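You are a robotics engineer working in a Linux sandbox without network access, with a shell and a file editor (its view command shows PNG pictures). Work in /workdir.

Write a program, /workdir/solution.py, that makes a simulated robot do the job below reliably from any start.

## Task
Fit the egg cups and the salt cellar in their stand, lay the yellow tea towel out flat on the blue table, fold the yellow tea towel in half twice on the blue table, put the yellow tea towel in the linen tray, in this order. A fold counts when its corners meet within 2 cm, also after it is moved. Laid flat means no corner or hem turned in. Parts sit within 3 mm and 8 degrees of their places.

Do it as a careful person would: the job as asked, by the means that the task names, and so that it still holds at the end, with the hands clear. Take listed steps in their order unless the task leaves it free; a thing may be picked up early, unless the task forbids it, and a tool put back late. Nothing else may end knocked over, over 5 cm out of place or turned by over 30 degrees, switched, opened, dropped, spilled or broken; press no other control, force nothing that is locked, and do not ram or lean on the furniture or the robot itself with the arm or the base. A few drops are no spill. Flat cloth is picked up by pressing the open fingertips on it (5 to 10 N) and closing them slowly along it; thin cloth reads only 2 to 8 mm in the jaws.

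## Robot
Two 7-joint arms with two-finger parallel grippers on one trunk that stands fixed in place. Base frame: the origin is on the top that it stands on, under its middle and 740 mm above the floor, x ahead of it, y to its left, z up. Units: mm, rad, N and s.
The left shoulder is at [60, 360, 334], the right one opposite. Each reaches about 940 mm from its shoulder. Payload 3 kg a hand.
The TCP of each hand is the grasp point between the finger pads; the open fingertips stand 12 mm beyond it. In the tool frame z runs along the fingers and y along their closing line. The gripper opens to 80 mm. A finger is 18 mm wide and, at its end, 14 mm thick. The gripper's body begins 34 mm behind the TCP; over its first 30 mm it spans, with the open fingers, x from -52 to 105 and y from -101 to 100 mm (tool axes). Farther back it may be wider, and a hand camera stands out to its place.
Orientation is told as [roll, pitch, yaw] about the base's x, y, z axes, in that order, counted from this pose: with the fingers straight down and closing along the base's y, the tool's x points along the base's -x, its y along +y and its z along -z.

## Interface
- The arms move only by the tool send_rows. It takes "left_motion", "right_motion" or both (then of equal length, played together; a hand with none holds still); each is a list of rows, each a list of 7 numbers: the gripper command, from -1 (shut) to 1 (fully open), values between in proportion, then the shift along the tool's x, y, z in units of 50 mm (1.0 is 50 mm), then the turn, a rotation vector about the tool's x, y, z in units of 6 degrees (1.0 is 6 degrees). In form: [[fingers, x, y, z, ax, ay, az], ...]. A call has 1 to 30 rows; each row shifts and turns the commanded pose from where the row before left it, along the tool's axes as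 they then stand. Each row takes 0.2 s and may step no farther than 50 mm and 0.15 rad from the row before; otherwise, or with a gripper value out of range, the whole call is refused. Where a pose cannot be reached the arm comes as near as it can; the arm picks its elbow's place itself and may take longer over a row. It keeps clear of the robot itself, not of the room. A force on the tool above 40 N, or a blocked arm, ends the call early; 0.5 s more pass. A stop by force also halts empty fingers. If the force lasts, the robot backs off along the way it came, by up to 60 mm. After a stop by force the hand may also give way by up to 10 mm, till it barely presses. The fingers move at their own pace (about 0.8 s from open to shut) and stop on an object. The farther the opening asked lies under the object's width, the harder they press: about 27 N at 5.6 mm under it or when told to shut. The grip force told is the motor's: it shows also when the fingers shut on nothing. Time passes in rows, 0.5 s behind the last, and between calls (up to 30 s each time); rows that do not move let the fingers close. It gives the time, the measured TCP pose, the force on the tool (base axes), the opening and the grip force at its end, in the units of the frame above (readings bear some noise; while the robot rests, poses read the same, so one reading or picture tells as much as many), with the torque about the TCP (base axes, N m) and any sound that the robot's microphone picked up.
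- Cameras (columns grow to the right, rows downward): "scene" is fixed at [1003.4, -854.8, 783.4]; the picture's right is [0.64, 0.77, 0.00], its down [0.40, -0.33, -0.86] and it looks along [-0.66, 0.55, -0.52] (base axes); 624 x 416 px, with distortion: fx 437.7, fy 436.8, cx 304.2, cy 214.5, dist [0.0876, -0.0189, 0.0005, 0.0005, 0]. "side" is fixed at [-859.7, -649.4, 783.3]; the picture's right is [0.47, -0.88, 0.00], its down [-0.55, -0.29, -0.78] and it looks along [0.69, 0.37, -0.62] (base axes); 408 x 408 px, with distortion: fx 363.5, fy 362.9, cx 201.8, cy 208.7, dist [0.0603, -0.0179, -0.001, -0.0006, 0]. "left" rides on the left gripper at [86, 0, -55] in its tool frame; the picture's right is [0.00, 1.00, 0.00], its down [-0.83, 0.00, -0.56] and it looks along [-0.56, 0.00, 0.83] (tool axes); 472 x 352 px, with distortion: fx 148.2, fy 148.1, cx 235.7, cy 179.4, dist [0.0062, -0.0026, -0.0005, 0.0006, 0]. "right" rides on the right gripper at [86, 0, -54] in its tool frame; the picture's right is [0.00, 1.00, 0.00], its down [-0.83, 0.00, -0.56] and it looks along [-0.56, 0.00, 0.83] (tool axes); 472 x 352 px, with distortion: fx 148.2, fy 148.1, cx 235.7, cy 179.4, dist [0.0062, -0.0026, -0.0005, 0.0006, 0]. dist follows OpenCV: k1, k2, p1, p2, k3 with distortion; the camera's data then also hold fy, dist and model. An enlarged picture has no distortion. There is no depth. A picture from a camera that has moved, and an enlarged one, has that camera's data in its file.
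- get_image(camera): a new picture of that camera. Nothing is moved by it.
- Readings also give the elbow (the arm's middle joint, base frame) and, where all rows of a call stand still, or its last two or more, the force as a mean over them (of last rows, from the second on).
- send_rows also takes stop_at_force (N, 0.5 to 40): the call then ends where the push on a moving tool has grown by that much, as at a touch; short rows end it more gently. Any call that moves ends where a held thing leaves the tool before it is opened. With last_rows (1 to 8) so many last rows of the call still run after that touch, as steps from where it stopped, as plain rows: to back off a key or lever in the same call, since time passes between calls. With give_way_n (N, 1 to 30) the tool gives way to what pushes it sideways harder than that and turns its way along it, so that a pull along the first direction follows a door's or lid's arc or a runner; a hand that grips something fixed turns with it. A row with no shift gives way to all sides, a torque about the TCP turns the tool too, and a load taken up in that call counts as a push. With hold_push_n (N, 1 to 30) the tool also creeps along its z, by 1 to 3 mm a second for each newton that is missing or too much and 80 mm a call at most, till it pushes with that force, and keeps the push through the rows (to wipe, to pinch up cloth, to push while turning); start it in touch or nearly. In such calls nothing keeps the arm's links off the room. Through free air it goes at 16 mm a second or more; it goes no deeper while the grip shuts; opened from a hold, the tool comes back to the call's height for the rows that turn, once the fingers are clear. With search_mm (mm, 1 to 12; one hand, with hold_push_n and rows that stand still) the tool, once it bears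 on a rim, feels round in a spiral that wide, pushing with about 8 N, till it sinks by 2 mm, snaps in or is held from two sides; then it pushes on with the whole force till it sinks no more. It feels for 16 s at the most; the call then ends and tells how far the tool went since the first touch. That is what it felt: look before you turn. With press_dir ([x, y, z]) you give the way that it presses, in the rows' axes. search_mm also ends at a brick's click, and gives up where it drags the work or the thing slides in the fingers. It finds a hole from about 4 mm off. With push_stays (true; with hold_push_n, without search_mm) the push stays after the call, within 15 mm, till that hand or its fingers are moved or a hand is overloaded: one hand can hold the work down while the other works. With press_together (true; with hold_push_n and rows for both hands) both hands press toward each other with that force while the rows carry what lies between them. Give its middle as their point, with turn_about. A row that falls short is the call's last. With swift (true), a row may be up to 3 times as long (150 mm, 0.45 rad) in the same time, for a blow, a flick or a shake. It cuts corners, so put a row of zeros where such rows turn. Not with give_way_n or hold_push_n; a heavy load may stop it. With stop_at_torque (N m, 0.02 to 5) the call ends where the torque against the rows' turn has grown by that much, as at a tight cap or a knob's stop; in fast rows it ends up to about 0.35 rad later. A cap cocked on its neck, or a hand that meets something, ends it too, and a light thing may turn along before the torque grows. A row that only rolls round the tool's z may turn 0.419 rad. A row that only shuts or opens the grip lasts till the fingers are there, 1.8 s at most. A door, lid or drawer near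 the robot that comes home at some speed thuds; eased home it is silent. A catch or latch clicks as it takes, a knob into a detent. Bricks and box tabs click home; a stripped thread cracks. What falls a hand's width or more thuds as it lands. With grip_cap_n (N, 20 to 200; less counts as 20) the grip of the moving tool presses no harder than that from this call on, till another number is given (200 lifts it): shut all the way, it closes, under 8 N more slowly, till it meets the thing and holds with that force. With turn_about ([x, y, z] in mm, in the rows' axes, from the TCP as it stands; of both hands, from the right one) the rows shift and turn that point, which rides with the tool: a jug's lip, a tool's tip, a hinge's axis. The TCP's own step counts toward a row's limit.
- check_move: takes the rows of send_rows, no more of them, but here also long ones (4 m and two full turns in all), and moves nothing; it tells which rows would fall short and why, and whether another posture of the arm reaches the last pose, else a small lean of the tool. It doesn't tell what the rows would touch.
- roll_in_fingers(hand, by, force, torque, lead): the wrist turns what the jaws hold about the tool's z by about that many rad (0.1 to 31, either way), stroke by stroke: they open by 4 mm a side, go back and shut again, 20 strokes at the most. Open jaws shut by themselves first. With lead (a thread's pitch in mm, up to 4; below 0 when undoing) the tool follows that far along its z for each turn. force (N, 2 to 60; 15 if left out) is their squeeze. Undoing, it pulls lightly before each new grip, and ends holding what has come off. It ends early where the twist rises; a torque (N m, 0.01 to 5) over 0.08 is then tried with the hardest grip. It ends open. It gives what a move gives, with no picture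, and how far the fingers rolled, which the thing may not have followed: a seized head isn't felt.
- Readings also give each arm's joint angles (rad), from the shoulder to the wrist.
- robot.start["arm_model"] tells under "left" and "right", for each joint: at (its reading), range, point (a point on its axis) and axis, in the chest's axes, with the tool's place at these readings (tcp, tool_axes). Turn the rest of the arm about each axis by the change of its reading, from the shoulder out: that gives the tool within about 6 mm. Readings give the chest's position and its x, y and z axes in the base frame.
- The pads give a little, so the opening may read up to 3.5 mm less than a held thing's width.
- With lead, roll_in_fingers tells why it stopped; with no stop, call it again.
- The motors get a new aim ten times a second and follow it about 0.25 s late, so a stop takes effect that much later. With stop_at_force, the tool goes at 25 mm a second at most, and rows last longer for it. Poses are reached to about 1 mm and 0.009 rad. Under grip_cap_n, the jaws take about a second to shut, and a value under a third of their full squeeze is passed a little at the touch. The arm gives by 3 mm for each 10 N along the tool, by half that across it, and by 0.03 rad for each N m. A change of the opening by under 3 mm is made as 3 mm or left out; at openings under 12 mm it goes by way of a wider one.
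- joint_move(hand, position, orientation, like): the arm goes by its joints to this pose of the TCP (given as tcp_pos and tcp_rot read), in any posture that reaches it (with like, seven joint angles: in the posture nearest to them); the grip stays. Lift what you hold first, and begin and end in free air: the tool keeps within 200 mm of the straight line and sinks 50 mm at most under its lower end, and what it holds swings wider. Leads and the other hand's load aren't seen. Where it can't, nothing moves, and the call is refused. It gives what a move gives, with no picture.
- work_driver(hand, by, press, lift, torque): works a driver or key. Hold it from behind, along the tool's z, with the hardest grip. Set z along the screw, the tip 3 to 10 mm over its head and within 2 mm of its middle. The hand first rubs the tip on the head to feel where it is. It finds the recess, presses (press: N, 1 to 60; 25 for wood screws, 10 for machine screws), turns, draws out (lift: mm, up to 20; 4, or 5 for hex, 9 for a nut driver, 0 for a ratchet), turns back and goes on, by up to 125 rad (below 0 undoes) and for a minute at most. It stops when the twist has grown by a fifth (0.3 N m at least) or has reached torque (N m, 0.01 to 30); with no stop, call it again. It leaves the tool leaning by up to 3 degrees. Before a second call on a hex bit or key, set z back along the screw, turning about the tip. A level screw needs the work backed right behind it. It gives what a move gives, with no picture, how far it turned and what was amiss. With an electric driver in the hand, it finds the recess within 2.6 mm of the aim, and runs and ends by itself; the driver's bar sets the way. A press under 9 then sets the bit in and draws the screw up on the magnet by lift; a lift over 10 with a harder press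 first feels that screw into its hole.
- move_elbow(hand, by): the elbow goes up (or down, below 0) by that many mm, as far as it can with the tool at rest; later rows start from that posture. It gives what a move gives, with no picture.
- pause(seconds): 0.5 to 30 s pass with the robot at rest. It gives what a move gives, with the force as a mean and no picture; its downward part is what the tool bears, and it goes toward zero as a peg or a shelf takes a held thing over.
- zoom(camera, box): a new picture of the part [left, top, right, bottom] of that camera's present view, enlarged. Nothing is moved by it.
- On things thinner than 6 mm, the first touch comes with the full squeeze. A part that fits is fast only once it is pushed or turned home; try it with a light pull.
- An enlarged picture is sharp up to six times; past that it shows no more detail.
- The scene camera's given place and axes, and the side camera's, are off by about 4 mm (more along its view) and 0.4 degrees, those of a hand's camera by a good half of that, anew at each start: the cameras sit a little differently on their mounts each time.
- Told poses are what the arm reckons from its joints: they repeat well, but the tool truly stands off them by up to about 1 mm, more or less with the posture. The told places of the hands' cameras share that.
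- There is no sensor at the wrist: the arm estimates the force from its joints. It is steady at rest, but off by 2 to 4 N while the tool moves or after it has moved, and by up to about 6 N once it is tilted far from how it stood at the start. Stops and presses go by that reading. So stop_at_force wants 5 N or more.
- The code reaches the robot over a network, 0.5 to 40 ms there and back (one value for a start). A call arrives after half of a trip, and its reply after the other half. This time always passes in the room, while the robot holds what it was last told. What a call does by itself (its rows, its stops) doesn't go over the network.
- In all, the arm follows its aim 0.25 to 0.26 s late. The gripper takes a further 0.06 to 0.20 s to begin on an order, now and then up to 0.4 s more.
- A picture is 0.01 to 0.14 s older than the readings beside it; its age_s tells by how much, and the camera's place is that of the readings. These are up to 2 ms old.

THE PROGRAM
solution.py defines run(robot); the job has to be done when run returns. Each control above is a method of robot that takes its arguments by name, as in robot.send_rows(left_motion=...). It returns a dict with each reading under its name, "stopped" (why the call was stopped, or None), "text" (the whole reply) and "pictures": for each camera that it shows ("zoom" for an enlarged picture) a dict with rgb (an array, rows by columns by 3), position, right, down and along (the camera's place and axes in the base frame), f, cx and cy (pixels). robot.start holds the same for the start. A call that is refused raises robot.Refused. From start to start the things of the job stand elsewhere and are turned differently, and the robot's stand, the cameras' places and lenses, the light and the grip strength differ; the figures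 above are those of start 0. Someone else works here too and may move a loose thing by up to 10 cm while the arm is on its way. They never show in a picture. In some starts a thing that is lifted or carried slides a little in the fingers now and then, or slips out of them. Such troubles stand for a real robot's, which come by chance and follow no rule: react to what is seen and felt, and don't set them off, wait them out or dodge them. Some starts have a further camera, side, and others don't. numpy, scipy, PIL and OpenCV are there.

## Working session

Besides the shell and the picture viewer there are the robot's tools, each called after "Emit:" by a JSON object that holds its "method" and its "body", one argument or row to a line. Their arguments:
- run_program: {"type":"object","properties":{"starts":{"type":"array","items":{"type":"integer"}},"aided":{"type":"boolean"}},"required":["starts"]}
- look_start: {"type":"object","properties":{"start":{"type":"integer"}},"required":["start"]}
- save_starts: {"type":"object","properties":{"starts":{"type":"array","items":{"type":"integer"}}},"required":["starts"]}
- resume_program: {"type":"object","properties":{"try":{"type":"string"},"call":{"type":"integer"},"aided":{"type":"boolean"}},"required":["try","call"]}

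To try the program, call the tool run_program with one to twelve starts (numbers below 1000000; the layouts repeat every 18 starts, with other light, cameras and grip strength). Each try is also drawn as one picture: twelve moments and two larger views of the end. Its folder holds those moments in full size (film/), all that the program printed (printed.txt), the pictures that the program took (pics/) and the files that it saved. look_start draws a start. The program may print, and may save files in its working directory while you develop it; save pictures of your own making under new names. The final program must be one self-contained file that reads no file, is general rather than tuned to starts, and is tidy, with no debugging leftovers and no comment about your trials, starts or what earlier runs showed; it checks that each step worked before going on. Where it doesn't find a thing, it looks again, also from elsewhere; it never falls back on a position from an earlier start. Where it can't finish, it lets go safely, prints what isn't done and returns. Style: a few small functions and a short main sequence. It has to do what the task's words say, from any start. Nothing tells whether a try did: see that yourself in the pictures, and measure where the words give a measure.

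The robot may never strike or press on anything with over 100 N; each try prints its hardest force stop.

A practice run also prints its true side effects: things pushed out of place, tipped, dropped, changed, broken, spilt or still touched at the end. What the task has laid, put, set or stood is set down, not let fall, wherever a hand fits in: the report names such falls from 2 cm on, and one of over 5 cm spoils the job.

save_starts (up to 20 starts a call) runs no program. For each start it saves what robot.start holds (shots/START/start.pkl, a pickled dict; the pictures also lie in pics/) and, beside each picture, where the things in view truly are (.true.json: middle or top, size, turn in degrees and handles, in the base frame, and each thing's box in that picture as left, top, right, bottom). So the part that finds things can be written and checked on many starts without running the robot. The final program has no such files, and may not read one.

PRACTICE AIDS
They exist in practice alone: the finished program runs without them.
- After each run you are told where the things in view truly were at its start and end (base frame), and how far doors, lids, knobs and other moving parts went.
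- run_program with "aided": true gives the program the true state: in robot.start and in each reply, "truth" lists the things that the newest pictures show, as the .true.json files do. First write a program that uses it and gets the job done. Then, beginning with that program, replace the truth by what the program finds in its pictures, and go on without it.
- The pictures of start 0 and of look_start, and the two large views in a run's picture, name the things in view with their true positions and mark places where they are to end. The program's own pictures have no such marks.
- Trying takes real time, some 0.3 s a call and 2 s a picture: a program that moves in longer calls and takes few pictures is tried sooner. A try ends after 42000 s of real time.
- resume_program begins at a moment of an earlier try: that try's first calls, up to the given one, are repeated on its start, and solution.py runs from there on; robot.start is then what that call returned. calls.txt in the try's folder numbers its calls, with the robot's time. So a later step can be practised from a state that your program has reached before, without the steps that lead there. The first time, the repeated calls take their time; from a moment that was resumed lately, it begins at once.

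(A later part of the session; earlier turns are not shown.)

```bash
cd /workdir/dev; cat parts/e1_reach.py parts/e2_parts.py parts/e3_fit.py
```

```text
# ---------------------------------------------------------------- finding ways for an arm

YAWS = np.radians(np.arange(0, 360, 15.0))
RESTS = {"left": ((130.0, 380.0), 400.0, -np.pi / 2), "right": ((-30.0, -850.0), 460.0, -2.0)}


def joints_of(rig, hand):
    return np.array(rig.state[hand + "_joint angles"])


def awkwardness(joints):
    """A cost for postures that are twisted or near the ends of the joints' ranges."""
    room = np.minimum(joints - JOINT_LOW, JOINT_HIGH - joints)
    return 4 * abs(joints[..., 2]) + 2 * abs(joints[..., 4]) + 300 * (np.maximum(0, 0.3 - room) ** 2).sum(-1)


class Space:
    """The room that one arm has, with the other one in a given posture and with things on the table."""

    def __init__(self, table, hand, other_joints, things=()):
        self.table, self.hand = table, hand
        self.feet = np.vstack([foot_balls(h) for h in HANDS] + [(*SHOULDER[h][:2], 60.0, 98.0) for h in HANDS])
        other = arm_balls(OTHER[hand], other_joints) + [0, 0, 0, 26]
        self.fixed = np.vstack([MAST_BALLS, other, *things])

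    def clearance(self, joints, floor=0.0):
        """How near the arm comes, in these postures, to anything; the walls behind the table included."""
        balls = arm_balls(self.hand, joints)
        walls = ((TABLE_HALF + [110, 45] - self.table.of(balls) * [-1, 1]).min(-1) - balls[..., 3]).min(-1)
        top = (balls[..., :-4, 2] - balls[..., :-4, 3]).min(-1) - floor
        return np.min([gap(balls[..., 2:, :], self.fixed), gap(balls[..., 9:, :], self.feet), walls, top,
                       gap(balls[..., 11:, :], balls[..., :4, :])], axis=0)

    def best_postures(self, ways):
        """For each list of poses: the best posture for the first, from which the others can follow, and its cost."""
        joints = postures(self.hand, ways, np.linspace(JOINT_LOW[6] + 0.1, JOINT_HIGH[6] - 0.1, 56)).swapaxes(1, 2)
        able = ((joints > JOINT_LOW + 0.05) & (joints < JOINT_HIGH - 0.05)).all((2, 3)) & (abs(joints[..., 2]) < 1.2).all(2)
        costs = np.full(able.shape, np.inf)
        crowding = np.maximum(0, 24 - self.clearance(joints[able])) ** 2 / 10
        costs[able] = (awkwardness(joints[able]) + crowding).max(-1)
        return joints[np.arange(len(ways)), costs.argmin(-1), 0], costs.min(-1)

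    def over(self, xy, z, yaw):
        """A posture with the hand pointing down over a point of the table's frame, and its cost."""
        joints, costs = self.best_postures(np.array([[pose(self.table.at(xy), z, y)] for y in YAWS]))
        best = np.argmin(costs + 8 * abs(wrap(YAWS - yaw - self.table.angle)))
        return joints[best], costs[best]

    def way(self, start, goal):
        """Postures that lead from one to another with the hand high, pointing down and clear of everything; or None."""
        ends = np.array([start, goal])
        places, rooms = links(self.hand, ends)[0], self.clearance(ends, 45.0)

        def free(first, second, count=14):
            joints = np.linspace(first, second, count)
            tcp, axes, _ = links(self.hand, joints)
            wanted = np.minimum(22, (rooms - 4 + length(tcp[..., None, :] - places) / 8).min(-1))
            high = tcp[..., 2] > np.minimum(155, (places[:, 2] - 6 + length(tcp[..., None, :] - places) / 12).min(-1))
            return ((self.clearance(joints, 45.0) > wanted) & (axes[..., 2, 2] < -0.55) & high).all(0)

        if free(start, goal, 30):
            return [goal]
        random = np.random.default_rng(0)
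        for spread in (0.4, 0.7, 1.0):
            vias = start + (goal - start) * random.uniform(-0.1, 1.1, (1200, 1))
            vias += random.normal(size=vias.shape) * [1, 1, 0.7, 1, 0.7, 1, 1] * random.uniform(0.2, 1, (1200, 1)) * spread
            vias = np.clip(vias, JOINT_LOW + 0.1, JOINT_HIGH - 0.1)
            vias = vias[free(vias, vias, 1)][:250]
            pairs = itertools.product(vias[free(start, vias)][:60], vias[free(vias, goal)][:60])
            for first, second in sorted(pairs, key=lambda w: length(np.diff([start, *w, goal], axis=0)).sum())[:300]:
                if free(first, second, 20) and free(start, first, 30) and free(second, goal, 30):
                    return [first, second, goal][int(np.array_equal(first, second)):]
        return None


def present_space(rig, table, hand):
    return Space(table, hand, joints_of(rig, OTHER[hand]))


def step_to(rig, hand, joints, splits=2):
    """Takes an arm to a posture by its joints, in several legs if need be. Tells whether it got there."""
    tcp, axes, _ = links(hand, joints)
    angles = Rotation.from_matrix(axes @ DOWN).as_euler("xyz")
    try:
        reply = rig.call("joint_move", hand=hand, position=tcp.tolist(), orientation=angles.tolist(), like=joints.tolist())
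    except rig.robot.Refused:
        halfway = (joints_of(rig, hand) + joints) / 2
        return splits > 0 and step_to(rig, hand, halfway, splits - 1) and step_to(rig, hand, joints, splits - 1)
    rig.aim[hand] = rig.measured(hand, bearing(hand, tcp) - 0.785 * SIDE[hand])
    return length(rig.aim[hand][:3] - tcp) < 10


def travel(rig, table, hand, goal):
    """Takes an arm to a posture. Tells whether there was a way."""
    way = present_space(rig, table, hand).way(joints_of(rig, hand), goal)
    return way is not None and all(step_to(rig, hand, joints) for joints in way)


def hover(rig, table, hand, xy, z, yaw):
    """Takes a hand, pointing down, over a point of the table's frame. Tells whether there was room for it."""
    joints, cost = present_space(rig, table, hand).over(xy, z, yaw)
    return cost < 20 and travel(rig, table, hand, joints)


def rest_posture(table, hand):
    return Space(table, hand, np.zeros(7)).over(*RESTS[hand])[0]


def rest(rig, table, hand):
    """Takes an arm out of the other's way."""
    goal = rest_posture(table, hand)
    for _ in range(3):
        if length(joints_of(rig, hand) - goal) < 0.2 or travel(rig, table, hand, goal):
            return
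        rig.move({hand: [shifted(rig.aim[hand], *(-40 * axes_of(rig.aim[hand])[:, 2]))]})
    raise Trouble(f"the {hand} arm finds no way to its rest")


def pitched(xy, z, yaw, pitch):
    return pose(xy, z, yaw, pitch * heading(yaw))


# ---------------------------------------------------------------- seeing the cups and the salt cellar

def probe(view, grid, floor, offsets):
    """The colours at points set off from a grid: away from the camera, to its left and up. Also, where all are seen."""
    away = unit(grid - view.position[:2])[..., None, :]
    offsets = np.asarray(offsets, float)
    points = grid[..., None, :] + away * offsets[:, :1] + across(away) * offsets[:, 1:2]
    colour, seen = view.sample(lifted(points, floor + offsets[:, 2]))
    return colour, seen.all(-1)


def rings(radii, z, angles):
    return np.vstack([lifted(radius * heading(angles), z) for radius in radii])


def cup_score(view, grid, floor):
    """How much each point looks like the place of an egg cup: a white rim that is darker within."""
    colour, seen = probe(view, grid, floor, rings((17.5, 21.5, 26), 52, np.arange(12) * np.pi / 6))
    inner, rim, outer = np.split(colour, 3, axis=-2)
    paler = np.tanh(np.minimum(rim[..., 0] - inner[..., 0], length((rim - outer)[..., :2])) / 0.2)
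    return (paler.mean(-1) - paler.std(-1) / 2) * seen * (abs(rim[..., 1:].mean(-2)).max(-1) < 0.4)


def salt_score(view, grid, floor):
    """How much each point looks like the place of the salt cellar: a barrel, bluer than the table, under a metal cap."""
    barrel = [(-13, 0, 18), (-14, 0, 28), (-14, 0, 36), (-10, 9, 30), (-10, -9, 30), (-10, 8, 16), (-10, -8, 16)]
    beside = [(u, v, z) for v in (-19, 19) for u, z in ((-3, 14), (0, 24), (0, 34))]
    foot_and_cap = [(-19, 0, 0), (-16, 9, 0), (-16, -9, 0), (-3, 0, 69), (-8, 5, 63), (-8, -5, 63)]
    colour, seen = probe(view, grid, floor, barrel + beside + foot_and_cap)
    around = colour[..., 7:, 1].reshape(*seen.shape, 4, 3).mean(-1).min(-1)
    bluer = np.minimum(around, np.percentile(view.colour[..., 1], 20) + 0.1) - colour[..., :7, 1].mean(-1)
    return np.tanh(bluer / 0.3) * seen


class Kind:
    """A kind of part: how it is told, where it is gripped, and the radii of its foot and of its hole."""

    def __init__(self, name, score, height, grip, opening, foot, hole):
        self.name, self.score, self.height, self.grip = name, score, height, grip
        self.opening, self.foot, self.hole = opening, foot, hole

    def find(self, view, grid, floor):
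        """The points of a grid where such a part stands, each with its score; the plainest first."""
        scores = self.score(view, grid, floor)
        found = []
        while scores.max() > 0.45:
            near = length(grid - grid.reshape(-1, 2)[scores.argmax()])
            weights = np.maximum(0, scores - 0.85 * scores.max()) * (near < 6)
            found.append((scores.max(), (grid * weights[..., None]).sum((0, 1)) / weights.sum()))
            scores[near < 46] = 0
        return found

    def balls(self, xy, floor):
        radius = 24.0 if self is CUP else 16.0
        return np.array([(*xy, floor + z, radius) for z in (radius, self.height + 3 - radius)])


CUP = Kind("an egg cup", cup_score, height=52.0, grip=45.0, opening=66.0, foot=16.0, hole=17.5)
SALT = Kind("the salt cellar", salt_score, height=70.0, grip=62.0, opening=52.0, foot=12.5, hole=14.0)
STAND_TOP, HOLE_FLOOR = 16.0, 8.0


def round_edge(view, guess, reach, z, radius, spread, weights=None):
    """The middle of a round edge, told from its side toward the camera: by any change, or by these weights of colour."""
    grid = lattice(guess - reach, guess + reach, reach / 24)
    colour, _ = probe(view, grid, z, rings((radius - 0.5, radius + 0.5), 0, np.pi + np.linspace(-spread, spread, 25)))
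    change = np.subtract(*np.split(colour, 2, axis=-2))
    scores = np.tanh((length(change[..., :2]) if weights is None else change @ weights) / 0.15).mean(-1)
    return grid.reshape(-1, 2)[ndimage.gaussian_filter(scores, 1).argmax()]


def square(xy, reach, z):
    return lifted(xy + QUARTERS * reach, z)


def holes_of(stand, kind):
    centre, angle = stand
    return centre + turned(QUARTERS * 40 if kind is CUP else np.zeros((1, 2)), angle)


class Part:
    def __init__(self, kind, xy, floor=0.0):
        self.kind, self.xy, self.floor = kind, xy, floor


class Setting:
    """The stand, the parts that sit in it and those that do not, as far as the views show them."""

    def __init__(self, table, views):
        grid = table.at(lattice((-260, -615), (370, 200), 2.0))
        off_tray = lambda points: inside(table.of(points), *table.tray, TRAY_HALF) < -20
        *self.stand, plain = STAND.find(views, lambda g, _: (inside(table.of(g), 0, 0, TABLE_HALF) > 40) & off_tray(g))
        floor = np.where(inside(grid, *self.stand, STAND.half) > 0, HOLE_FLOOR, 0.0)[..., None]
        parts = []
        for kind, count in ((CUP, 4), (SALT, 1)):
            sightings = sorted((found for view in views for found in kind.find(view, grid, floor)), key=lambda f: -f[0])
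            places = []
            for _, xy in sightings:
                if off_tray(xy) and all(length(xy - other) > 35 for other in places):
                    places.append(xy)
            parts += [Part(kind, xy, STAND_TOP * (inside(xy, *self.stand, STAND.half) > 0)) for xy in places[:count]]
        self.seated = [Part(p.kind, p.xy, HOLE_FLOOR) for p in parts if length(holes_of(self.stand, p.kind) - p.xy).min() < 7]
        self.loose = [p for p in parts if length(holes_of(self.stand, p.kind) - p.xy).min() >= 7]
        self.whole = plain > 0.3 and len(parts) == 5

    def things(self, but=None):
        return [p.kind.balls(p.xy, p.floor) for p in self.loose + self.seated if p is not but]

    def free_holes(self, kind):
        return [hole for hole in holes_of(self.stand, kind) if all(length(hole - p.xy) > 25 for p in self.seated)]


def survey_parts(rig, table):
    """Looks at the parts from more and more sides, till all of them are found."""
    rest(rig, table, "left")
    foot = table.of(SHOULDER["right"])
    way = angle_of(np.array([100.0, -200.0]) - foot)
    field = lifted(table.at([(x, y) for x in (-150, 380) for y in (-600, 0)]))
    views = []
    for turn in (0.0, -0.9, 1.2, 0.5, -0.45):
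        if hover(rig, table, "right", foot + 310 * heading(way + turn), 380, way + turn + np.pi):
            views.append(look(rig, "right", field))
            setting = Setting(table, views)
            if setting.whole:
                return setting
    if not views:
        raise Trouble("the right arm cannot get over the parts")
    return Setting(table, views + fixed_views(rig, field))


# ---------------------------------------------------------------- fitting the parts in their stand

PITCHES = np.array([0.0, 0.2, -0.2, 0.4, -0.4, 0.6, -0.6, 0.8, -0.8])
FITTING_PITCHES = 4
NEAREST_HOLE = 160.0


class Reach:
    """A way for a hand to come down on a point: its pose there, its posture above, and what that costs."""

    def __init__(self, hand, low, joints, cost):
        self.hand, self.low, self.joints, self.cost = hand, low, joints, cost

    def approach(self, rig, table):
        rest(rig, table, OTHER[self.hand])
        if not travel(rig, table, self.hand, self.joints):
            return False
        self.low[3] = wrap(self.low[3], rig.aim[self.hand][3])
        return rig.can({self.hand: [self.low]})


def reaches(rig, table, hand, xy, z, things, slant=False, pitches=PITCHES):
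    """For each pitch of the hand, the best way to come down on a point: straight down or, slanting, along the fingers."""
    low = np.array([pitched(xy, z, yaw, pitch) for pitch in pitches for yaw in YAWS])
    high = shifted(low, dz=80.0)
    high[:, :2] -= slant * 85 * axes_of(low)[:, :2, 2]
    joints, costs = Space(table, hand, rest_posture(table, OTHER[hand]), things).best_postures(np.stack([high, low], 1))
    costs = costs + np.nan_to_num(abs(joints[:, 6] - joints_of(rig, hand)[6])) + 15 * np.repeat(abs(pitches), len(YAWS))
    best = costs.reshape(len(pitches), -1).argmin(1) + np.arange(len(pitches)) * len(YAWS)
    return [Reach(hand, low[k], joints[k], costs[k]) for k in best]


def free_spot(table, setting, part):
    """A bare place on the table that both hands reach with ease."""
    grid = lattice((100, -200), (320, 200), 10.0).reshape(-1, 2)
    others = [p.xy for p in setting.loose + setting.seated if p is not part] + [*holes_of(setting.stand, CUP)]
    room = np.minimum(length(grid[:, None] - table.of(others)).min(1), 30 - inside(grid, *table.tray, TRAY_HALF))
    return table.at(grid[np.argmin(length(grid - [200, -50]) + 5 * np.maximum(0, 130 - room))])


def choose_reaches(rig, table, setting, part, hole):
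    """Ways to take a part and bring it to a hole or, if that is too awkward, to a free spot. The best come first."""
    kind, things, spot = part.kind, setting.things(part), free_spot(table, setting, part)
    options = []
    for hand in HANDS:
        idle = 8 * (length(joints_of(rig, hand) - rest_posture(table, hand)) < 0.2)
        takes = reaches(rig, table, hand, part.xy, part.floor + kind.grip, things, slant=True)
        if hole is not None:
            puts = reaches(rig, table, hand, hole, HOLE_FLOOR + kind.grip, things, pitches=PITCHES[:FITTING_PITCHES])
            options += [(take.cost + put.cost + idle, take, put, True) for take, put in zip(takes, puts)]
        if length(spot - part.xy) > 40:
            puts = reaches(rig, table, hand, spot, kind.grip, things)
            options += [(take.cost + put.cost + idle + 40, take, put, False) for take, put in zip(takes, puts)]
    return [option[1:] for option in sorted(options, key=lambda option: option[0]) if option[0] < 160]


def look_closely(rig, hand, part, reach):
    """Where a part stands, if it is still within that reach of where it was seen."""
    view = look(rig, hand, square(part.xy, reach + 45, 30))
    found = part.kind.find(view, lattice(part.xy - reach, part.xy + reach, 0.6), part.floor)
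    if not found:
        raise Trouble(f"{part.kind.name} is no longer where it was")
    return found[0][1]


def take_part(rig, part, reach):
    hand, low, high = reach.hand, reach.low, rig.aim[reach.hand]
    low[:2] = part.xy = look_closely(rig, hand, part, 22.0)
    rig.opening[hand] = part.kind.opening
    rig.go({hand: [shifted(low, *(-45 * axes_of(low)[:, 2]))]}, step=16.0)
    if rig.move({hand: [low]}, stop_at_force=10.0):
        raise Trouble(f"the fingers met something on their way to {part.kind.name}")
    rig.grip([hand], 0.0)
    rig.go({hand: [shifted(low, dz=14), high]}, step=24.0)
    check_part(rig, hand)


def check_part(rig, hand):
    if rig.width(hand) < 15:
        raise Trouble("the part is not in the fingers")


def release_part(rig, hand, kind):
    """Opens the fingers and takes them up along their own line."""
    low = rig.aim[hand] = rig.measured(hand)
    rig.grip([hand], min(rig.width(hand) + 12, kind.opening))
    rig.go({hand: [shifted(low, dz=24), shifted(low, dz=80)]}, step=24.0)


def set_down(rig, hand, kind, low):
    """Lowers a part till it stands on whatever is under it."""
    rig.move({hand: [shifted(low, dz=14)]}, step=24.0, stop_at_force=12.0)
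    rig.move({hand: [shifted(low, dz=-1)]}, step=3.0, stop_at_force=6.0)
    release_part(rig, hand, kind)


def refit_stand(rig, hand, setting):
    view = look(rig, hand, square(setting.stand[0], 90, STAND_TOP))
    centre, angle, plain = STAND.fit([view], *setting.stand)
    if plain < 0.25 or length(centre - setting.stand[0]) > 18:
        raise Trouble("the stand is no longer where it was")
    setting.stand = centre, angle
    return view


def nearest(points, xy):
    return points[np.argmin(length(points - xy))]


def seat_part(rig, setting, kind, reach):
    """Brings the foot of the part over its hole, by seeing the two together, and lowers it in."""
    hand, low, hang = reach.hand, reach.low, kind.grip
    view = refit_stand(rig, hand, setting)
    hole = round_edge(view, nearest(holes_of(setting.stand, kind), low[:2]), 6.0, STAND_TOP, kind.hole, 2.2, [-1.0, 0.0, 0.0])
    tcp = rig.measured(hand)
    offset = round_edge(look(rig, hand, square(tcp[:2], 30, tcp[2] - hang)), tcp[:2], 8.0, tcp[2] - hang, kind.foot, 1.3) - tcp[:2]
    for attempt in range(4):
        rig.go({hand: [np.r_[hole - offset, STAND_TOP + hang + 10, low[3:]]]}, step=20.0)
        check_part(rig, hand)
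        hole = round_edge(look(rig, hand, square(hole, 30, STAND_TOP)), hole, 3.0, STAND_TOP, kind.hole, 1.2, [-1.0, 0.0, 0.0])
        aim = np.r_[hole - offset + 1.2 * (attempt > 0) * heading(low[3] + 2.1 * attempt), STAND_TOP + hang + 3, low[3:]]
        rig.go({hand: [aim]}, step=4.0)
        rig.aim[hand] = rig.measured(hand)
        rig.move({hand: [aim, shifted(aim, dz=HOLE_FLOOR - STAND_TOP - 3.5)]}, step=2.0, stop_at_force=6.0)
        if rig.measured(hand)[2] - hang < HOLE_FLOOR + 3:
            break
    release_part(rig, hand, kind)
    refit_stand(rig, hand, setting)
    part = Part(kind, nearest(holes_of(setting.stand, kind), hole), HOLE_FLOOR)
    seen = look_closely(rig, hand, part, 14.0)
    if length(seen - part.xy) < 3.5:
        setting.seated.append(part)
    else:
        setting.loose.insert(0, Part(kind, seen, STAND_TOP - 3))


def move_part(rig, table, setting, part, hole):
    """Takes a part to a hole or, with none or if it cannot go there directly, to a free spot."""
    for take, put, direct in choose_reaches(rig, table, setting, part, hole)[:8]:
        space = Space(table, take.hand, rest_posture(table, OTHER[take.hand]))
        if space.way(take.joints, put.joints) and take.approach(rig, table):
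            break
    else:
        raise Trouble(f"no arm can get at {part.kind.name}")
    hand, kind = take.hand, part.kind
    take_part(rig, part, take)
    try:
        if not put.approach(rig, table):
            raise Trouble(f"the arm cannot bring {kind.name} to its place")
        check_part(rig, hand)
        if direct:
            setting.loose.remove(part)
            return seat_part(rig, setting, kind, put)
    except Trouble:
        if rig.holds(hand) and take.approach(rig, table):
            set_down(rig, hand, kind, take.low)
        raise
    set_down(rig, hand, kind, put.low)
    part.xy, part.floor = put.low[:2], 0.0


def ease_stand(rig, table, setting):
    """Draws the stand a little away from an arm's foot, if its holes are too near that for any hand."""
    centre, angle = setting.stand
    foot = nearest(np.array([SHOULDER[h][:2] for h in HANDS]), centre)
    way = unit(centre - foot)
    shift = min(NEAREST_HOLE - length(holes_of(setting.stand, CUP) - foot).min(), 42 - (centre - table.stand_home) @ way)
    if shift < 8 or setting.seated:
        return
    for part in setting.loose:
        if inside(part.xy, centre + shift * way, angle, STAND.half) > -(35 if part.kind is CUP else 75):
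            move_part(rig, table, setting, part, None)
    point = centre + 42 * heading(wrap(angle, angle_of(way), np.pi / 2))
    options = [r for h in HANDS for r in reaches(rig, table, h, point, STAND_TOP + 13, setting.things(), pitches=PITCHES[:1])]
    reach = next((r for r in sorted(options, key=lambda r: r.cost) if r.cost < 160 and r.approach(rig, table)), None)
    if reach:
        hand = reach.hand
        refit_stand(rig, hand, setting)
        rig.opening[hand] = 0.0
        rig.go({hand: [shifted(reach.low, dz=3)]}, step=16.0)
        rig.move({hand: [rig.aim[hand]] * 4 + [shifted(rig.aim[hand], *(shift * way * k)) for k in np.linspace(0.1, 1, 10)]}, hold_push_n=7.0)
        rig.aim[hand] = rig.measured(hand)
        rig.grip([hand], 0.0)
        rig.shift([hand], dz=110, step=24.0)
        rig.grip([hand], CUP.opening)
        setting.stand = centre + shift * way, angle
        refit_stand(rig, hand, setting)


def fill_stand(rig, table):
    """Fits all the parts, the cups first and beginning with the holes nearest to the right arm's foot."""
    setting = survey_parts(rig, table)
    table.stand_home = setting.stand[0]
    for _ in range(7):
        try:
            ease_stand(rig, table, setting)
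            for _ in range(10):
                if not setting.loose:
                    break
                part = min(setting.loose, key=lambda p: (-p.floor, p.kind is SALT, length(p.xy - setting.stand[0])))
                hole = nearest(np.array(setting.free_holes(part.kind)), part.xy if part.floor else SHOULDER["right"][:2])
                move_part(rig, table, setting, part, hole)
        except Trouble as trouble:
            print("Looking again, because", trouble)
            for hand in HANDS:
                if rig.aim[hand][2] < 120:
                    release_part(rig, hand, CUP)
        setting = survey_parts(rig, table)
        if len(setting.seated) == 5:
            return setting
    raise Trouble("not all the parts sit in their stand")
```

```bash
cd /workdir/dev; cat devlib.py build.sh ld.py util.py lg.sh cat.py show.sh; cat mock.py
```

```text
# ======================= development only
import os, time, builtins, traceback, pickle
np.set_printoptions(precision=1, suppress=True, linewidth=200, formatter={'float': lambda v: '%.1f' % v, 'int': lambda v: '%d' % v})
def log(*a):
    with open('log.txt', 'a') as f: builtins.print(*a, file=f)
def rep(*a):
    log('REP',*a)
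    with open('rep.txt','a') as f: builtins.print(*a,file=f)
def S(a): return str(np.round(np.asarray(a,float)).astype(int).tolist()).replace(' ','')
try: START = int(os.getcwd().split('start')[-1])
except Exception: START = 0
VAR = START // 18
class Dev:
    truth = {}; n = 0; t0 = time.time(); k = 0; tag = ''; table = None; cams = {}
def note_truth(r):
    for name in {t['name'] for t in r.get('truth') or []}:
        Dev.truth[name] = [t for t in r['truth'] if t['name'] == name]
_call = Rig.call
def dev_call(self, name, **k):
    t = time.time(); r = _call(self, name, **k); note_truth(r); Dev.n += 1
    if name == 'check_move':
        if 'short' in r['text']: log('#%d' % Dev.n, 'check', r['text'][:260].replace('\n', ' | '))
    elif name in ('zoom','get_image'):
        p=next(iter(r['pictures'].values())) if name=='get_image' else r['pictures']['zoom']; Dev.k+=1; f='s%02d_%s_%s'%(Dev.k,Dev.tag,k['camera'][0])
        cv2.imwrite(f+'.png',np.ascontiguousarray(p['rgb'][:,:,::-1])); log('#%d'%Dev.n,f)
        pickle.dump(({a:b for a,b in p.items() if a!='rgb'},{a:b for a,b in self.state.items() if a not in('pictures','truth')},dict(Dev.truth)),open(f+'.pkl','wb'))
    elif 'left_tcp_pos' in r:
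        hs = [h for h in HANDS if h + '_motion' in k or k.get('hand') == h] or list(HANDS); T=Dev.table
        def P(h):
            m=self.measured(h); return np.r_[T.of(m),m[2],np.degrees(m[3]-T.angle),np.degrees(m[4:]@T.axes.T)] if T else np.r_[m[:3],np.degrees(m[3:])]
        log('#%d' % Dev.n, name[:9], 't', r['t'], *['%s %s F%s w%s/%s q%s e%s' % (h[0], P(h), S(r[h + '_wrist_force']), r[h + '_width'], r[h + '_grip_force'], str([round(v, 2) for v in r[h + '_joint angles']]).replace(' ', ''), S(r[h + '_elbow'])) for h in hs],
            (r['stopped'] or '')[:90], *[(a, r[a]) for a in r if 'short' in a or 'sound' in a or 'heard' in a])
        if r['stopped'] and 'its limit' in r['stopped']: rep('!%s #%d'%(r['stopped'].split(' at ')[1][:5],Dev.n),Dev.tag)
    return r
Rig.call = dev_call
def snap(rig, tag, xy=(190,100), z=0, r=380, cam='scene'):
    old=Dev.tag; Dev.tag=tag
    if cam not in Dev.cams: Dev.cams[cam] = rig.robot.start['pictures'].get(cam) or rig.call('get_image', camera=cam)['pictures'][cam]
    p = Dev.cams[cam]; d = np.r_[Dev.table.at(xy),z] - p['position']; z = d @ p['along']; u = p['f'] * (d @ p['right']) / z + p['cx']; v = p['f'] * (d @ p['down']) / z + p['cy']; w = p['f'] * r / z
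    H, W = p['rgb'].shape[:2]; w=min(w,W/2); u=np.clip(u,w,W-w); v=np.clip(v,w*H/W,H-w*H/W)
    rig.call('zoom', camera=cam, box=[float(u - w), float(v - w * H / W), float(u + w), float(v + w * H / W)]); Dev.tag=old
def guarded(f):
    def run(robot):
        note_truth(robot.start)
        try: f(robot)
        except Exception as e:
            log(traceback.format_exc()); rep('EXC #%d'%Dev.n, repr(e)[:150], [x.name for x in traceback.extract_tb(e.__traceback__)][2:])
        log('REAL', int(time.time() - Dev.t0))
    return run
def true_table():
    t=Dev.truth['blue table'][0]; Dev.table=Table(t['top'][:2],wrap(np.radians(t['yaw'])+np.pi/2)); return Dev.table
def tw(): return Dev.truth['yellow tea towel'][0]
def tc(): c=np.array(tw()['own_corners']); return np.c_[Dev.table.of(c),c[:,2]]
def tell(tag,*more):
    if 'yellow tea towel' not in Dev.truth: return rep(tag,*more)
    c=tc(); rep(tag,'#%d'%Dev.n,tw()['lies_open'],'top',int(tw()['top_z']),S([length(c[i]-c[i-1]) for i in range(4)]),*more); log('corners',S(c))
def gaps(): c=tc(); return S([length(c[i]-c[j]) for i,j in((0,3),(1,2),(0,1),(2,3),(0,2),(1,3))])
def watch(name,after=None):
    f=globals()[name]
    def g(*a,**k):
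        old=Dev.tag; Dev.tag=name if name not in('survey','towel_on_table','pinch','stretch') else old; log('>>',name)
        try: r=f(*a,**k)
        finally: Dev.tag=old
        if after: after(r,*a,**k)
        return r
    globals()[name]=g
#!/bin/bash
cd /workdir/dev; cat parts/*.py devlib.py "$@" > ../solution.py; python3 -m py_compile ../solution.py; date
import glob,pickle,json,sys
for _f in sorted(glob.glob('/workdir/dev/parts/*.py')): exec(compile(open(_f).read(),_f,'exec'))
np.set_printoptions(precision=2,suppress=True,linewidth=200)
def tile(ims,cols,out='/workdir/dev/v.png'):
    H=max(i.shape[0] for i in ims); W=max(i.shape[1] for i in ims); ims=[np.pad(i if i.ndim==3 else np.dstack([i]*3),((0,H-i.shape[0]+2),(0,W-i.shape[1]+2),(0,0))) for i in ims]
    ims+=[ims[0]*0]*(-len(ims)%cols); cv2.imwrite(out,np.vstack([np.hstack(ims[i:i+cols]) for i in range(0,len(ims),cols)])[:,:,::-1].astype(np.uint8))
def rgb_of(c):
    l,w,y=np.moveaxis(c,-1,0); g=l+y/3; r=l-y/6+w/2; b=l-y/6-w/2
    return np.clip(np.exp(np.dstack([r,g,b]))-6,0,255).astype(np.uint8)
def tab(tr): t=tr['blue table'][0]; return Table(t['top'][:2],wrap(np.radians(t['yaw'])+np.pi/2))
def loadv(f):
    p,st,tr=pickle.load(open(f[:-4]+'.pkl','rb'))
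    if 'rgb' not in p: p['rgb']=cv2.imread(f[:-4]+'.png')[:,:,::-1].copy()
    return View(p,st,{'l':'left','r':'right'}.get(f[-5],'right' if 'heap' in f else None)),st,tr
import pickle, numpy as np, cv2, json, glob
def load(i): return pickle.load(open(f'/workdir/shots/{i}/start.pkl','rb'))
def truth(i):
    th={}
    for f in sorted(glob.glob(f'/workdir/shots/{i}/pics/*.true.json')):
        for t in json.load(open(f))['things']:
            th[(t['name'],tuple(t.get('centre',t.get('top'))))]=t
    return list(th.values())
def project(p,X):
    X=np.asarray(X,float)-np.asarray(p['position'])
    z=X@np.asarray(p['along']); z=np.where(z>1,z,np.nan)
    x=X@np.asarray(p['right'])/z; y=X@np.asarray(p['down'])/z
    d=p.get('dist')
    if d is not None:
        r2=x*x+y*y; r2=np.where(r2>6,np.nan,r2); k=1+d[0]*r2+d[1]*r2*r2+d[4]*r2**3
        x,y=x*k+2*d[2]*x*y+d[3]*(r2+2*x*x),y*k+d[2]*(r2+2*y*y)+2*d[3]*x*y
    return np.stack([p['f']*x+p['cx'],p.get('fy',p['f'])*y+p['cy']],-1)
def ortho(p,x0,x1,y0,y1,res,z=0):
    # picture: up = +x, left = +y
    xs=np.arange(x1,x0,-res); ys=np.arange(y1,y0,-res)
    X,Y=np.meshgrid(xs,ys,indexing='ij')
    uv=np.nan_to_num(project(p,np.stack([X,Y,X*0+z],-1)),nan=-99).astype(np.float32)
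    return cv2.remap(p['rgb'],uv[...,0],uv[...,1],cv2.INTER_LINEAR)
def loadpic(f):
    p=json.load(open(f[:-4]+'.json')); p['rgb']=cv2.imread(f)[:,:,::-1].copy(); return p
#!/bin/bash
# lg.sh rundir from-line-regex : short log
grep -v '^  ' /workdir/runs/$1/log.txt | sed -E 's/ q\[[^]]*\] e\[[^]]*\]//g; s/send_rows/rows/; s/\.0([] ,])/\1/g; s/ -0([] ,])/ 0\1/g' | awk "/$2/{f=1} f" | cut -c1-${3:-250}
import sys,cv2,numpy as np
# cat.py out cols height files...
out,cols,h=sys.argv[1],int(sys.argv[2]),int(sys.argv[3])
ims=[]
for f in sys.argv[4:]:
    im=cv2.imread(f); im=cv2.resize(im,(int(im.shape[1]*h/im.shape[0]),h),interpolation=cv2.INTER_AREA if im.shape[0]>h else cv2.INTER_CUBIC)
    cv2.putText(im,f.split('/')[-1][:-4],(3,14),0,.45,(0,0,255),1); ims.append(im)
rows=[np.hstack(ims[i:i+cols]) for i in range(0,len(ims),cols)]
W=max(r.shape[1] for r in rows)
cv2.imwrite(out,np.vstack([np.pad(r,((0,0),(0,W-r.shape[1]),(0,0))) for r in rows]))
#!/bin/bash
# show.sh runprefix cols height pattern
cd /workdir; python3 dev/cat.py dev/v.png $2 $3 $(for r in $(ls -d runs/$1_* | sort -V); do ls $r/s[0-9]*.png | grep -E "$4"; done)
import sys,os,shutil,pickle,numpy as np,cv2
sys.path.insert(0,'/workdir/dev'); import util
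from scipy.spatial.transform import Rotation as R
i=int(sys.argv[1]); d='/tmp/mock_start%d'%i; shutil.rmtree(d,ignore_errors=True); os.makedirs(d); os.chdir(d)
G={}; exec(compile(open('/workdir/solution.py').read(),'solution.py','exec'),G)
class Robot:
    class Refused(Exception): pass
    def __init__(s):
        s.start=util.load(i%18); s.truth=s.start['truth']=util.truth(i%18); s.st={k:v for k,v in s.start.items() if k not in('pictures','arm_model')}; s.st['text']=''; s.st['stopped']=None
        t=[x for x in s.truth if x['name']=='blue table'][0]; s.T=G['Table'](t['top'][:2],G['wrap'](np.radians(t['yaw'])+np.pi/2)); s.worst=0
    def ax(s,h): return R.from_euler('xyz',s.st[h+'_tcp_rot']).as_matrix()@G['DOWN']
    def put(s,h,p,A):
        s.st[h+'_tcp_pos']=list(p); s.st[h+'_tcp_rot']=list(R.from_matrix(A@G['DOWN']).as_euler('xyz'))
        lean=G['unit'](A[:2,2])*np.arctan2(np.hypot(*A[:2,2]),-A[2,2]); tw=G['axes_of'](G['pose']((0,0),0,0,lean)).T@A; P=np.r_[p,np.arctan2(tw[0,1],tw[0,0]),lean]
        Q=G['postures'](h,P,np.linspace(-3.6,2.05,400)); Q=Q[((Q>G['JOINT_LOW'])&(Q<G['JOINT_HIGH'])).all(1)]
        if not len(Q): print('UNREACHABLE',G['Dev'].n,G['Dev'].tag,h,s.T.of(p).round(),P[2:].round(2)); return
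        q=Q[np.argmin(((Q-s.st[h+'_joint angles'])**2).sum(1)+.02*Q[:,2]**2)]; s.st[h+'_joint angles']=list(q); s.st[h+'_elbow']=list(G['arm_balls'](h,q)[5:7,:3].mean(0))
    def send_rows(s,**k):
        n=0
        for j in range(30):
            for h in G['HANDS']:
                rows=k.get(h+'_motion',[]); assert len(rows)<=30; n=max(n,len(rows))
                if j<len(rows):
                    r=rows[j]; A=s.ax(h); assert np.linalg.norm(r[1:4])<=1.0001 and np.linalg.norm(r[4:])*np.radians(6)<=.1501 and abs(r[0])<=1,r
                    s.put(h,s.st[h+'_tcp_pos']+A@r[1:4]*50,A@R.from_rotvec(np.array(r[4:])*np.radians(6)).as_matrix()); s.st[h+'_width']=max(2.5,(r[0]+1)*40); s.st[h+'_grip_force']=25.*(r[0]==-1)
            if j<n:
                g=G['gap'](*[G['arm_balls'](h,s.st[h+'_joint angles']) for h in G['HANDS']]); m=min(G['gap'](G['arm_balls'](h,s.st[h+'_joint angles']),G['MAST_BALLS']) for h in G['HANDS'])
                if min(g,m)<10 and j%3==0: print('CLOSE',G['Dev'].n,G['Dev'].tag,int(g),int(m))
        s.st['t']=round(s.st['t']+.2*n+.5,1); return dict(s.st)
    def joint_move(s,hand,position,orientation,like=None):
        s.st[hand+"_joint angles"]=like
        s.put(hand,np.array(position),R.from_euler("xyz",orientation).as_matrix()@G["DOWN"]); s.st[hand+"_joint angles"]=like; return dict(s.st)
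    def move_elbow(s,**k): return dict(s.st)
    pause=move_elbow
    def check_move(s,**k): return {'text':'ok'}
    def zoom(s,camera,box): return {'pictures':{'zoom':s.get_image(camera)['pictures'][camera]},'truth':s.truth}
    def get_image(s,camera):
        p=dict(s.start['pictures'][camera])
        if camera in G['HANDS']:
            A=s.ax(camera); p['position']=s.st[camera+'_tcp_pos']+A@G['CAMERA_PLACE']; p['right'],p['down'],p['along']=G['CAMERA_AXES']@A.T
            x,y=np.meshgrid((np.arange(472)-p['cx'])/p['f'],(np.arange(352)-p['cy'])/p['f']); ray=x[...,None]*p['right']+y[...,None]*p['down']+p['along']
            X=s.T.of(p['position']-ray*p['position'][2]/np.minimum(ray[...,2:],-1e-3)); im=np.zeros((352,472,3),np.uint8); im[:]=(130,150,170); im[X[...,1]<-640]=(220,170,120)
            im[(abs(X-[190,100])<[175,252]).all(-1)|(abs(X-[0,-800])<[70,100]).all(-1)]=(230,200,70); p['rgb']=im
        return {'pictures':{camera:p},'truth':s.truth}
r=Robot(); G['run'](r); print('t',r.st['t']); os.system('tail -%s rep.txt; grep -A25 Traceback log.txt'%(sys.argv[2] if len(sys.argv)>2 else 5))
```

```bash
cd /workdir/dev; cat t8.py t7.py; cat e23.py; ls ../runs | tail -30; ls ../runs/026_start*/ | head -40
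```

```text
exec(open('ld.py').read()); import util,time
S=lambda a: str(np.round(np.asarray(a,float)).astype(int).tolist()).replace(' ','')
for s in(0,2,3,12,13,14):
    d={}
    for t in util.truth(s): d.setdefault(t['name'],[]).append(t)
    T=tab(d); F=sorted(glob.glob('../runs/026_start%d/s*_over_r.png'%s)); g=T.at(lattice((-200,-620),(370,50),2.))
    for f in F:
        v=loadv(f)[0]; t0=time.time(); out=[]
        for sc,n in((cup_score,'banded egg cup'),(salt_score,'blue salt cellar')):
            P=np.array([t['centre'][:2] for t in d[n]]); out.append(' '.join('%s%d(%d)'%('' if length(P-p).min()<15 else 'X'+S(T.of(p)),q*100,length(P-p).min()) for p,q in peaks(sc,[v],g,0,.15)[:6]))
        print(s,f[-14:-11],*out,sep=' | ')
print(time.time()-t0)
exec(open('ld.py').read())
R='../runs/026_start13/'; ims=[]
def rect(f,c,z,half,step):
    v,st,tr=loadv(R+f); g=lattice(c-half,c+half,step); col,seen=v.sample(lifted(g,z)); im=rgb_of(col).copy()
    for k in range(-int(half//10)*10,int(half),10):
        i=int((k+half)/step); im[i,:8]=255; im[:8,i]=255
    return im
def side(f,c,z0,half,step):
    v,st,tr=loadv(R+f); h='right'; c=np.array(st['right_tcp_pos'][:2]) if c is None else c; d=across(unit(c-v.position[:2])); g=lattice((-z0-80,-half),(-z0+20,half),step)
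    col,seen=v.sample(lifted(c+g[...,1:]*d,-g[...,0])); im=rgb_of(col).copy(); im[::int(10/step),:8]=255; im[:8,::int(10/step)]=255; return im
ims.append(rect('s09_place_r.png',np.array([510.,-509]),16,100,.5))
v,st,tr=loadv(R+'s12_place_r.png'); p=np.array(st['right_tcp_pos']); ims.append(rect('s12_place_r.png',p[:2],p[2]-46,40,.2))
v,st,tr=loadv(R+'s21_place_r.png'); p=np.array(st['right_tcp_pos']); ims.append(rect('s21_place_r.png',p[:2],p[2]-62,40,.2))
v,st,tr=loadv(R+'s11_pick_r.png'); p=np.array(st['right_tcp_pos']); ims.append(rect('s11_pick_r.png',p[:2],52,40,.2))
for f in('s03','s05','s07'): ims.append(cv2.resize(cv2.imread(R+f+'_over_r.png')[:,:,::-1],None,fx=400/624,fy=400/624,interpolation=cv2.INTER_AREA))
R='../runs/026_start2/'; v,st,tr=loadv(R+'s09_place_r.png'); ims.append(cv2.resize(cv2.imread(R+'s09_place_r.png')[:,:,::-1],None,fx=400/624,fy=400/624,interpolation=cv2.INTER_AREA)); print(v.size)
tile(ims,4)
import re
def probe(rig,h,centre,b,z,rel,pitch,r0=300,r1=70,tag=''):
    yaw=b+rel; P=[pitched(centre+heading(b)*r,z,wrist_yaw(h,centre+heading(b)*r0,yaw),pitch) for r in np.arange(r0,r1-1,-10.)]
    rows=rig.rows({h:[shifted(P[0],dz=120)]+P},400.,1.2)[h]; n=len(rows)-len(P)
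    try: r=rig.robot.check_move(**{h+'_motion':rows[:30]})
    except rig.robot.Refused as e: return 'REF'
    t=r['text']; log(tag,h,z,round(rel,1),pitch,n,t[:500].replace('\n',' | '),{k:v for k,v in r.items() if k not in('text','truth')})
    m=re.search(r'rows? (\d+)',t)
    return str(r0-10*(int(m.group(1))-1-n)) if m and 'short' in t else 'ok'
@guarded
def run(robot):
    rig=Rig(robot); T=true_table(); F=SHOULDER['right'][:2]; s=np.array(Dev.truth['egg cup stand'][0]['centre'][:2]); b=angle_of(s-F)
    hover(rig,T,'left',(100,400),380,-np.pi/2); hover(rig,T,'right',T.of(F+heading(b)*330),300,b-T.angle)
    for z in(55,125):
        for rel in(0,np.pi,np.pi/2): rep('own',z,round(rel,1),*['%.1f:%s'%(p,probe(rig,'right',F,b,z,rel,p,280)) for p in(-.8,-.4,0,.4,.8)])
    hover(rig,T,'right',(20,-830),330,-2.); hover(rig,T,'left',(200,-100),300,-np.pi/2)
    for z in(55,125):
        for rel in(0,np.pi,np.pi/2): rep('other',z,round(rel,1),*['%.1f:%s'%(p,probe(rig,'left',F,b+.3,z,rel,p,300)) for p in(-.8,-.4,0,.4,.8)])
    for z in(55,125,300):
        rep('mast',z,*['%.1f:%s'%(rel,probe(rig,'left',np.zeros(2),.3,z,rel,0,220,0)) for rel in(0,np.pi,np.pi/2)])
016_start20
016_start48
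016_start66
017_start48
018_start48
019_start48
020_start48
021_start48
022_start48
023_start48
024_start102
024_start12
024_start2
024_start20
024_start30
024_start38
024_start48
024_start56
024_start66
024_start74
024_start84
024_start92
025_start56
026_start0
026_start12
026_start13
026_start14
026_start2
026_start3
027_start12
../runs/026_start0/:
calls.txt
film
film.png
log.txt
pics
printed.txt
rep.txt
s01_tray_l.pkl
s01_tray_l.png
s02_over_r.pkl
s02_over_r.png
s03_over_r.pkl
s03_over_r.png
s04_over_r.pkl
s04_over_r.png
s05_over_r.pkl
s05_over_r.png
s06_over_r.pkl
s06_over_r.png
s07_over_r.pkl
s07_over_r.png
s08_pick_l.pkl
s08_pick_l.png
s09_pick_l.pkl
s09_pick_l.png
s10_place_l.pkl
s10_place_l.png
s11_done_l.pkl
s11_done_l.png
s12_pick_l.pkl
s12_pick_l.png
s13_place_l.pkl
s13_place_l.png
s14_done_l.pkl
s14_done_l.png
s15_pick_l.pkl
s15_pick_l.png
s16_place_l.pkl
s16_place_l.png
```

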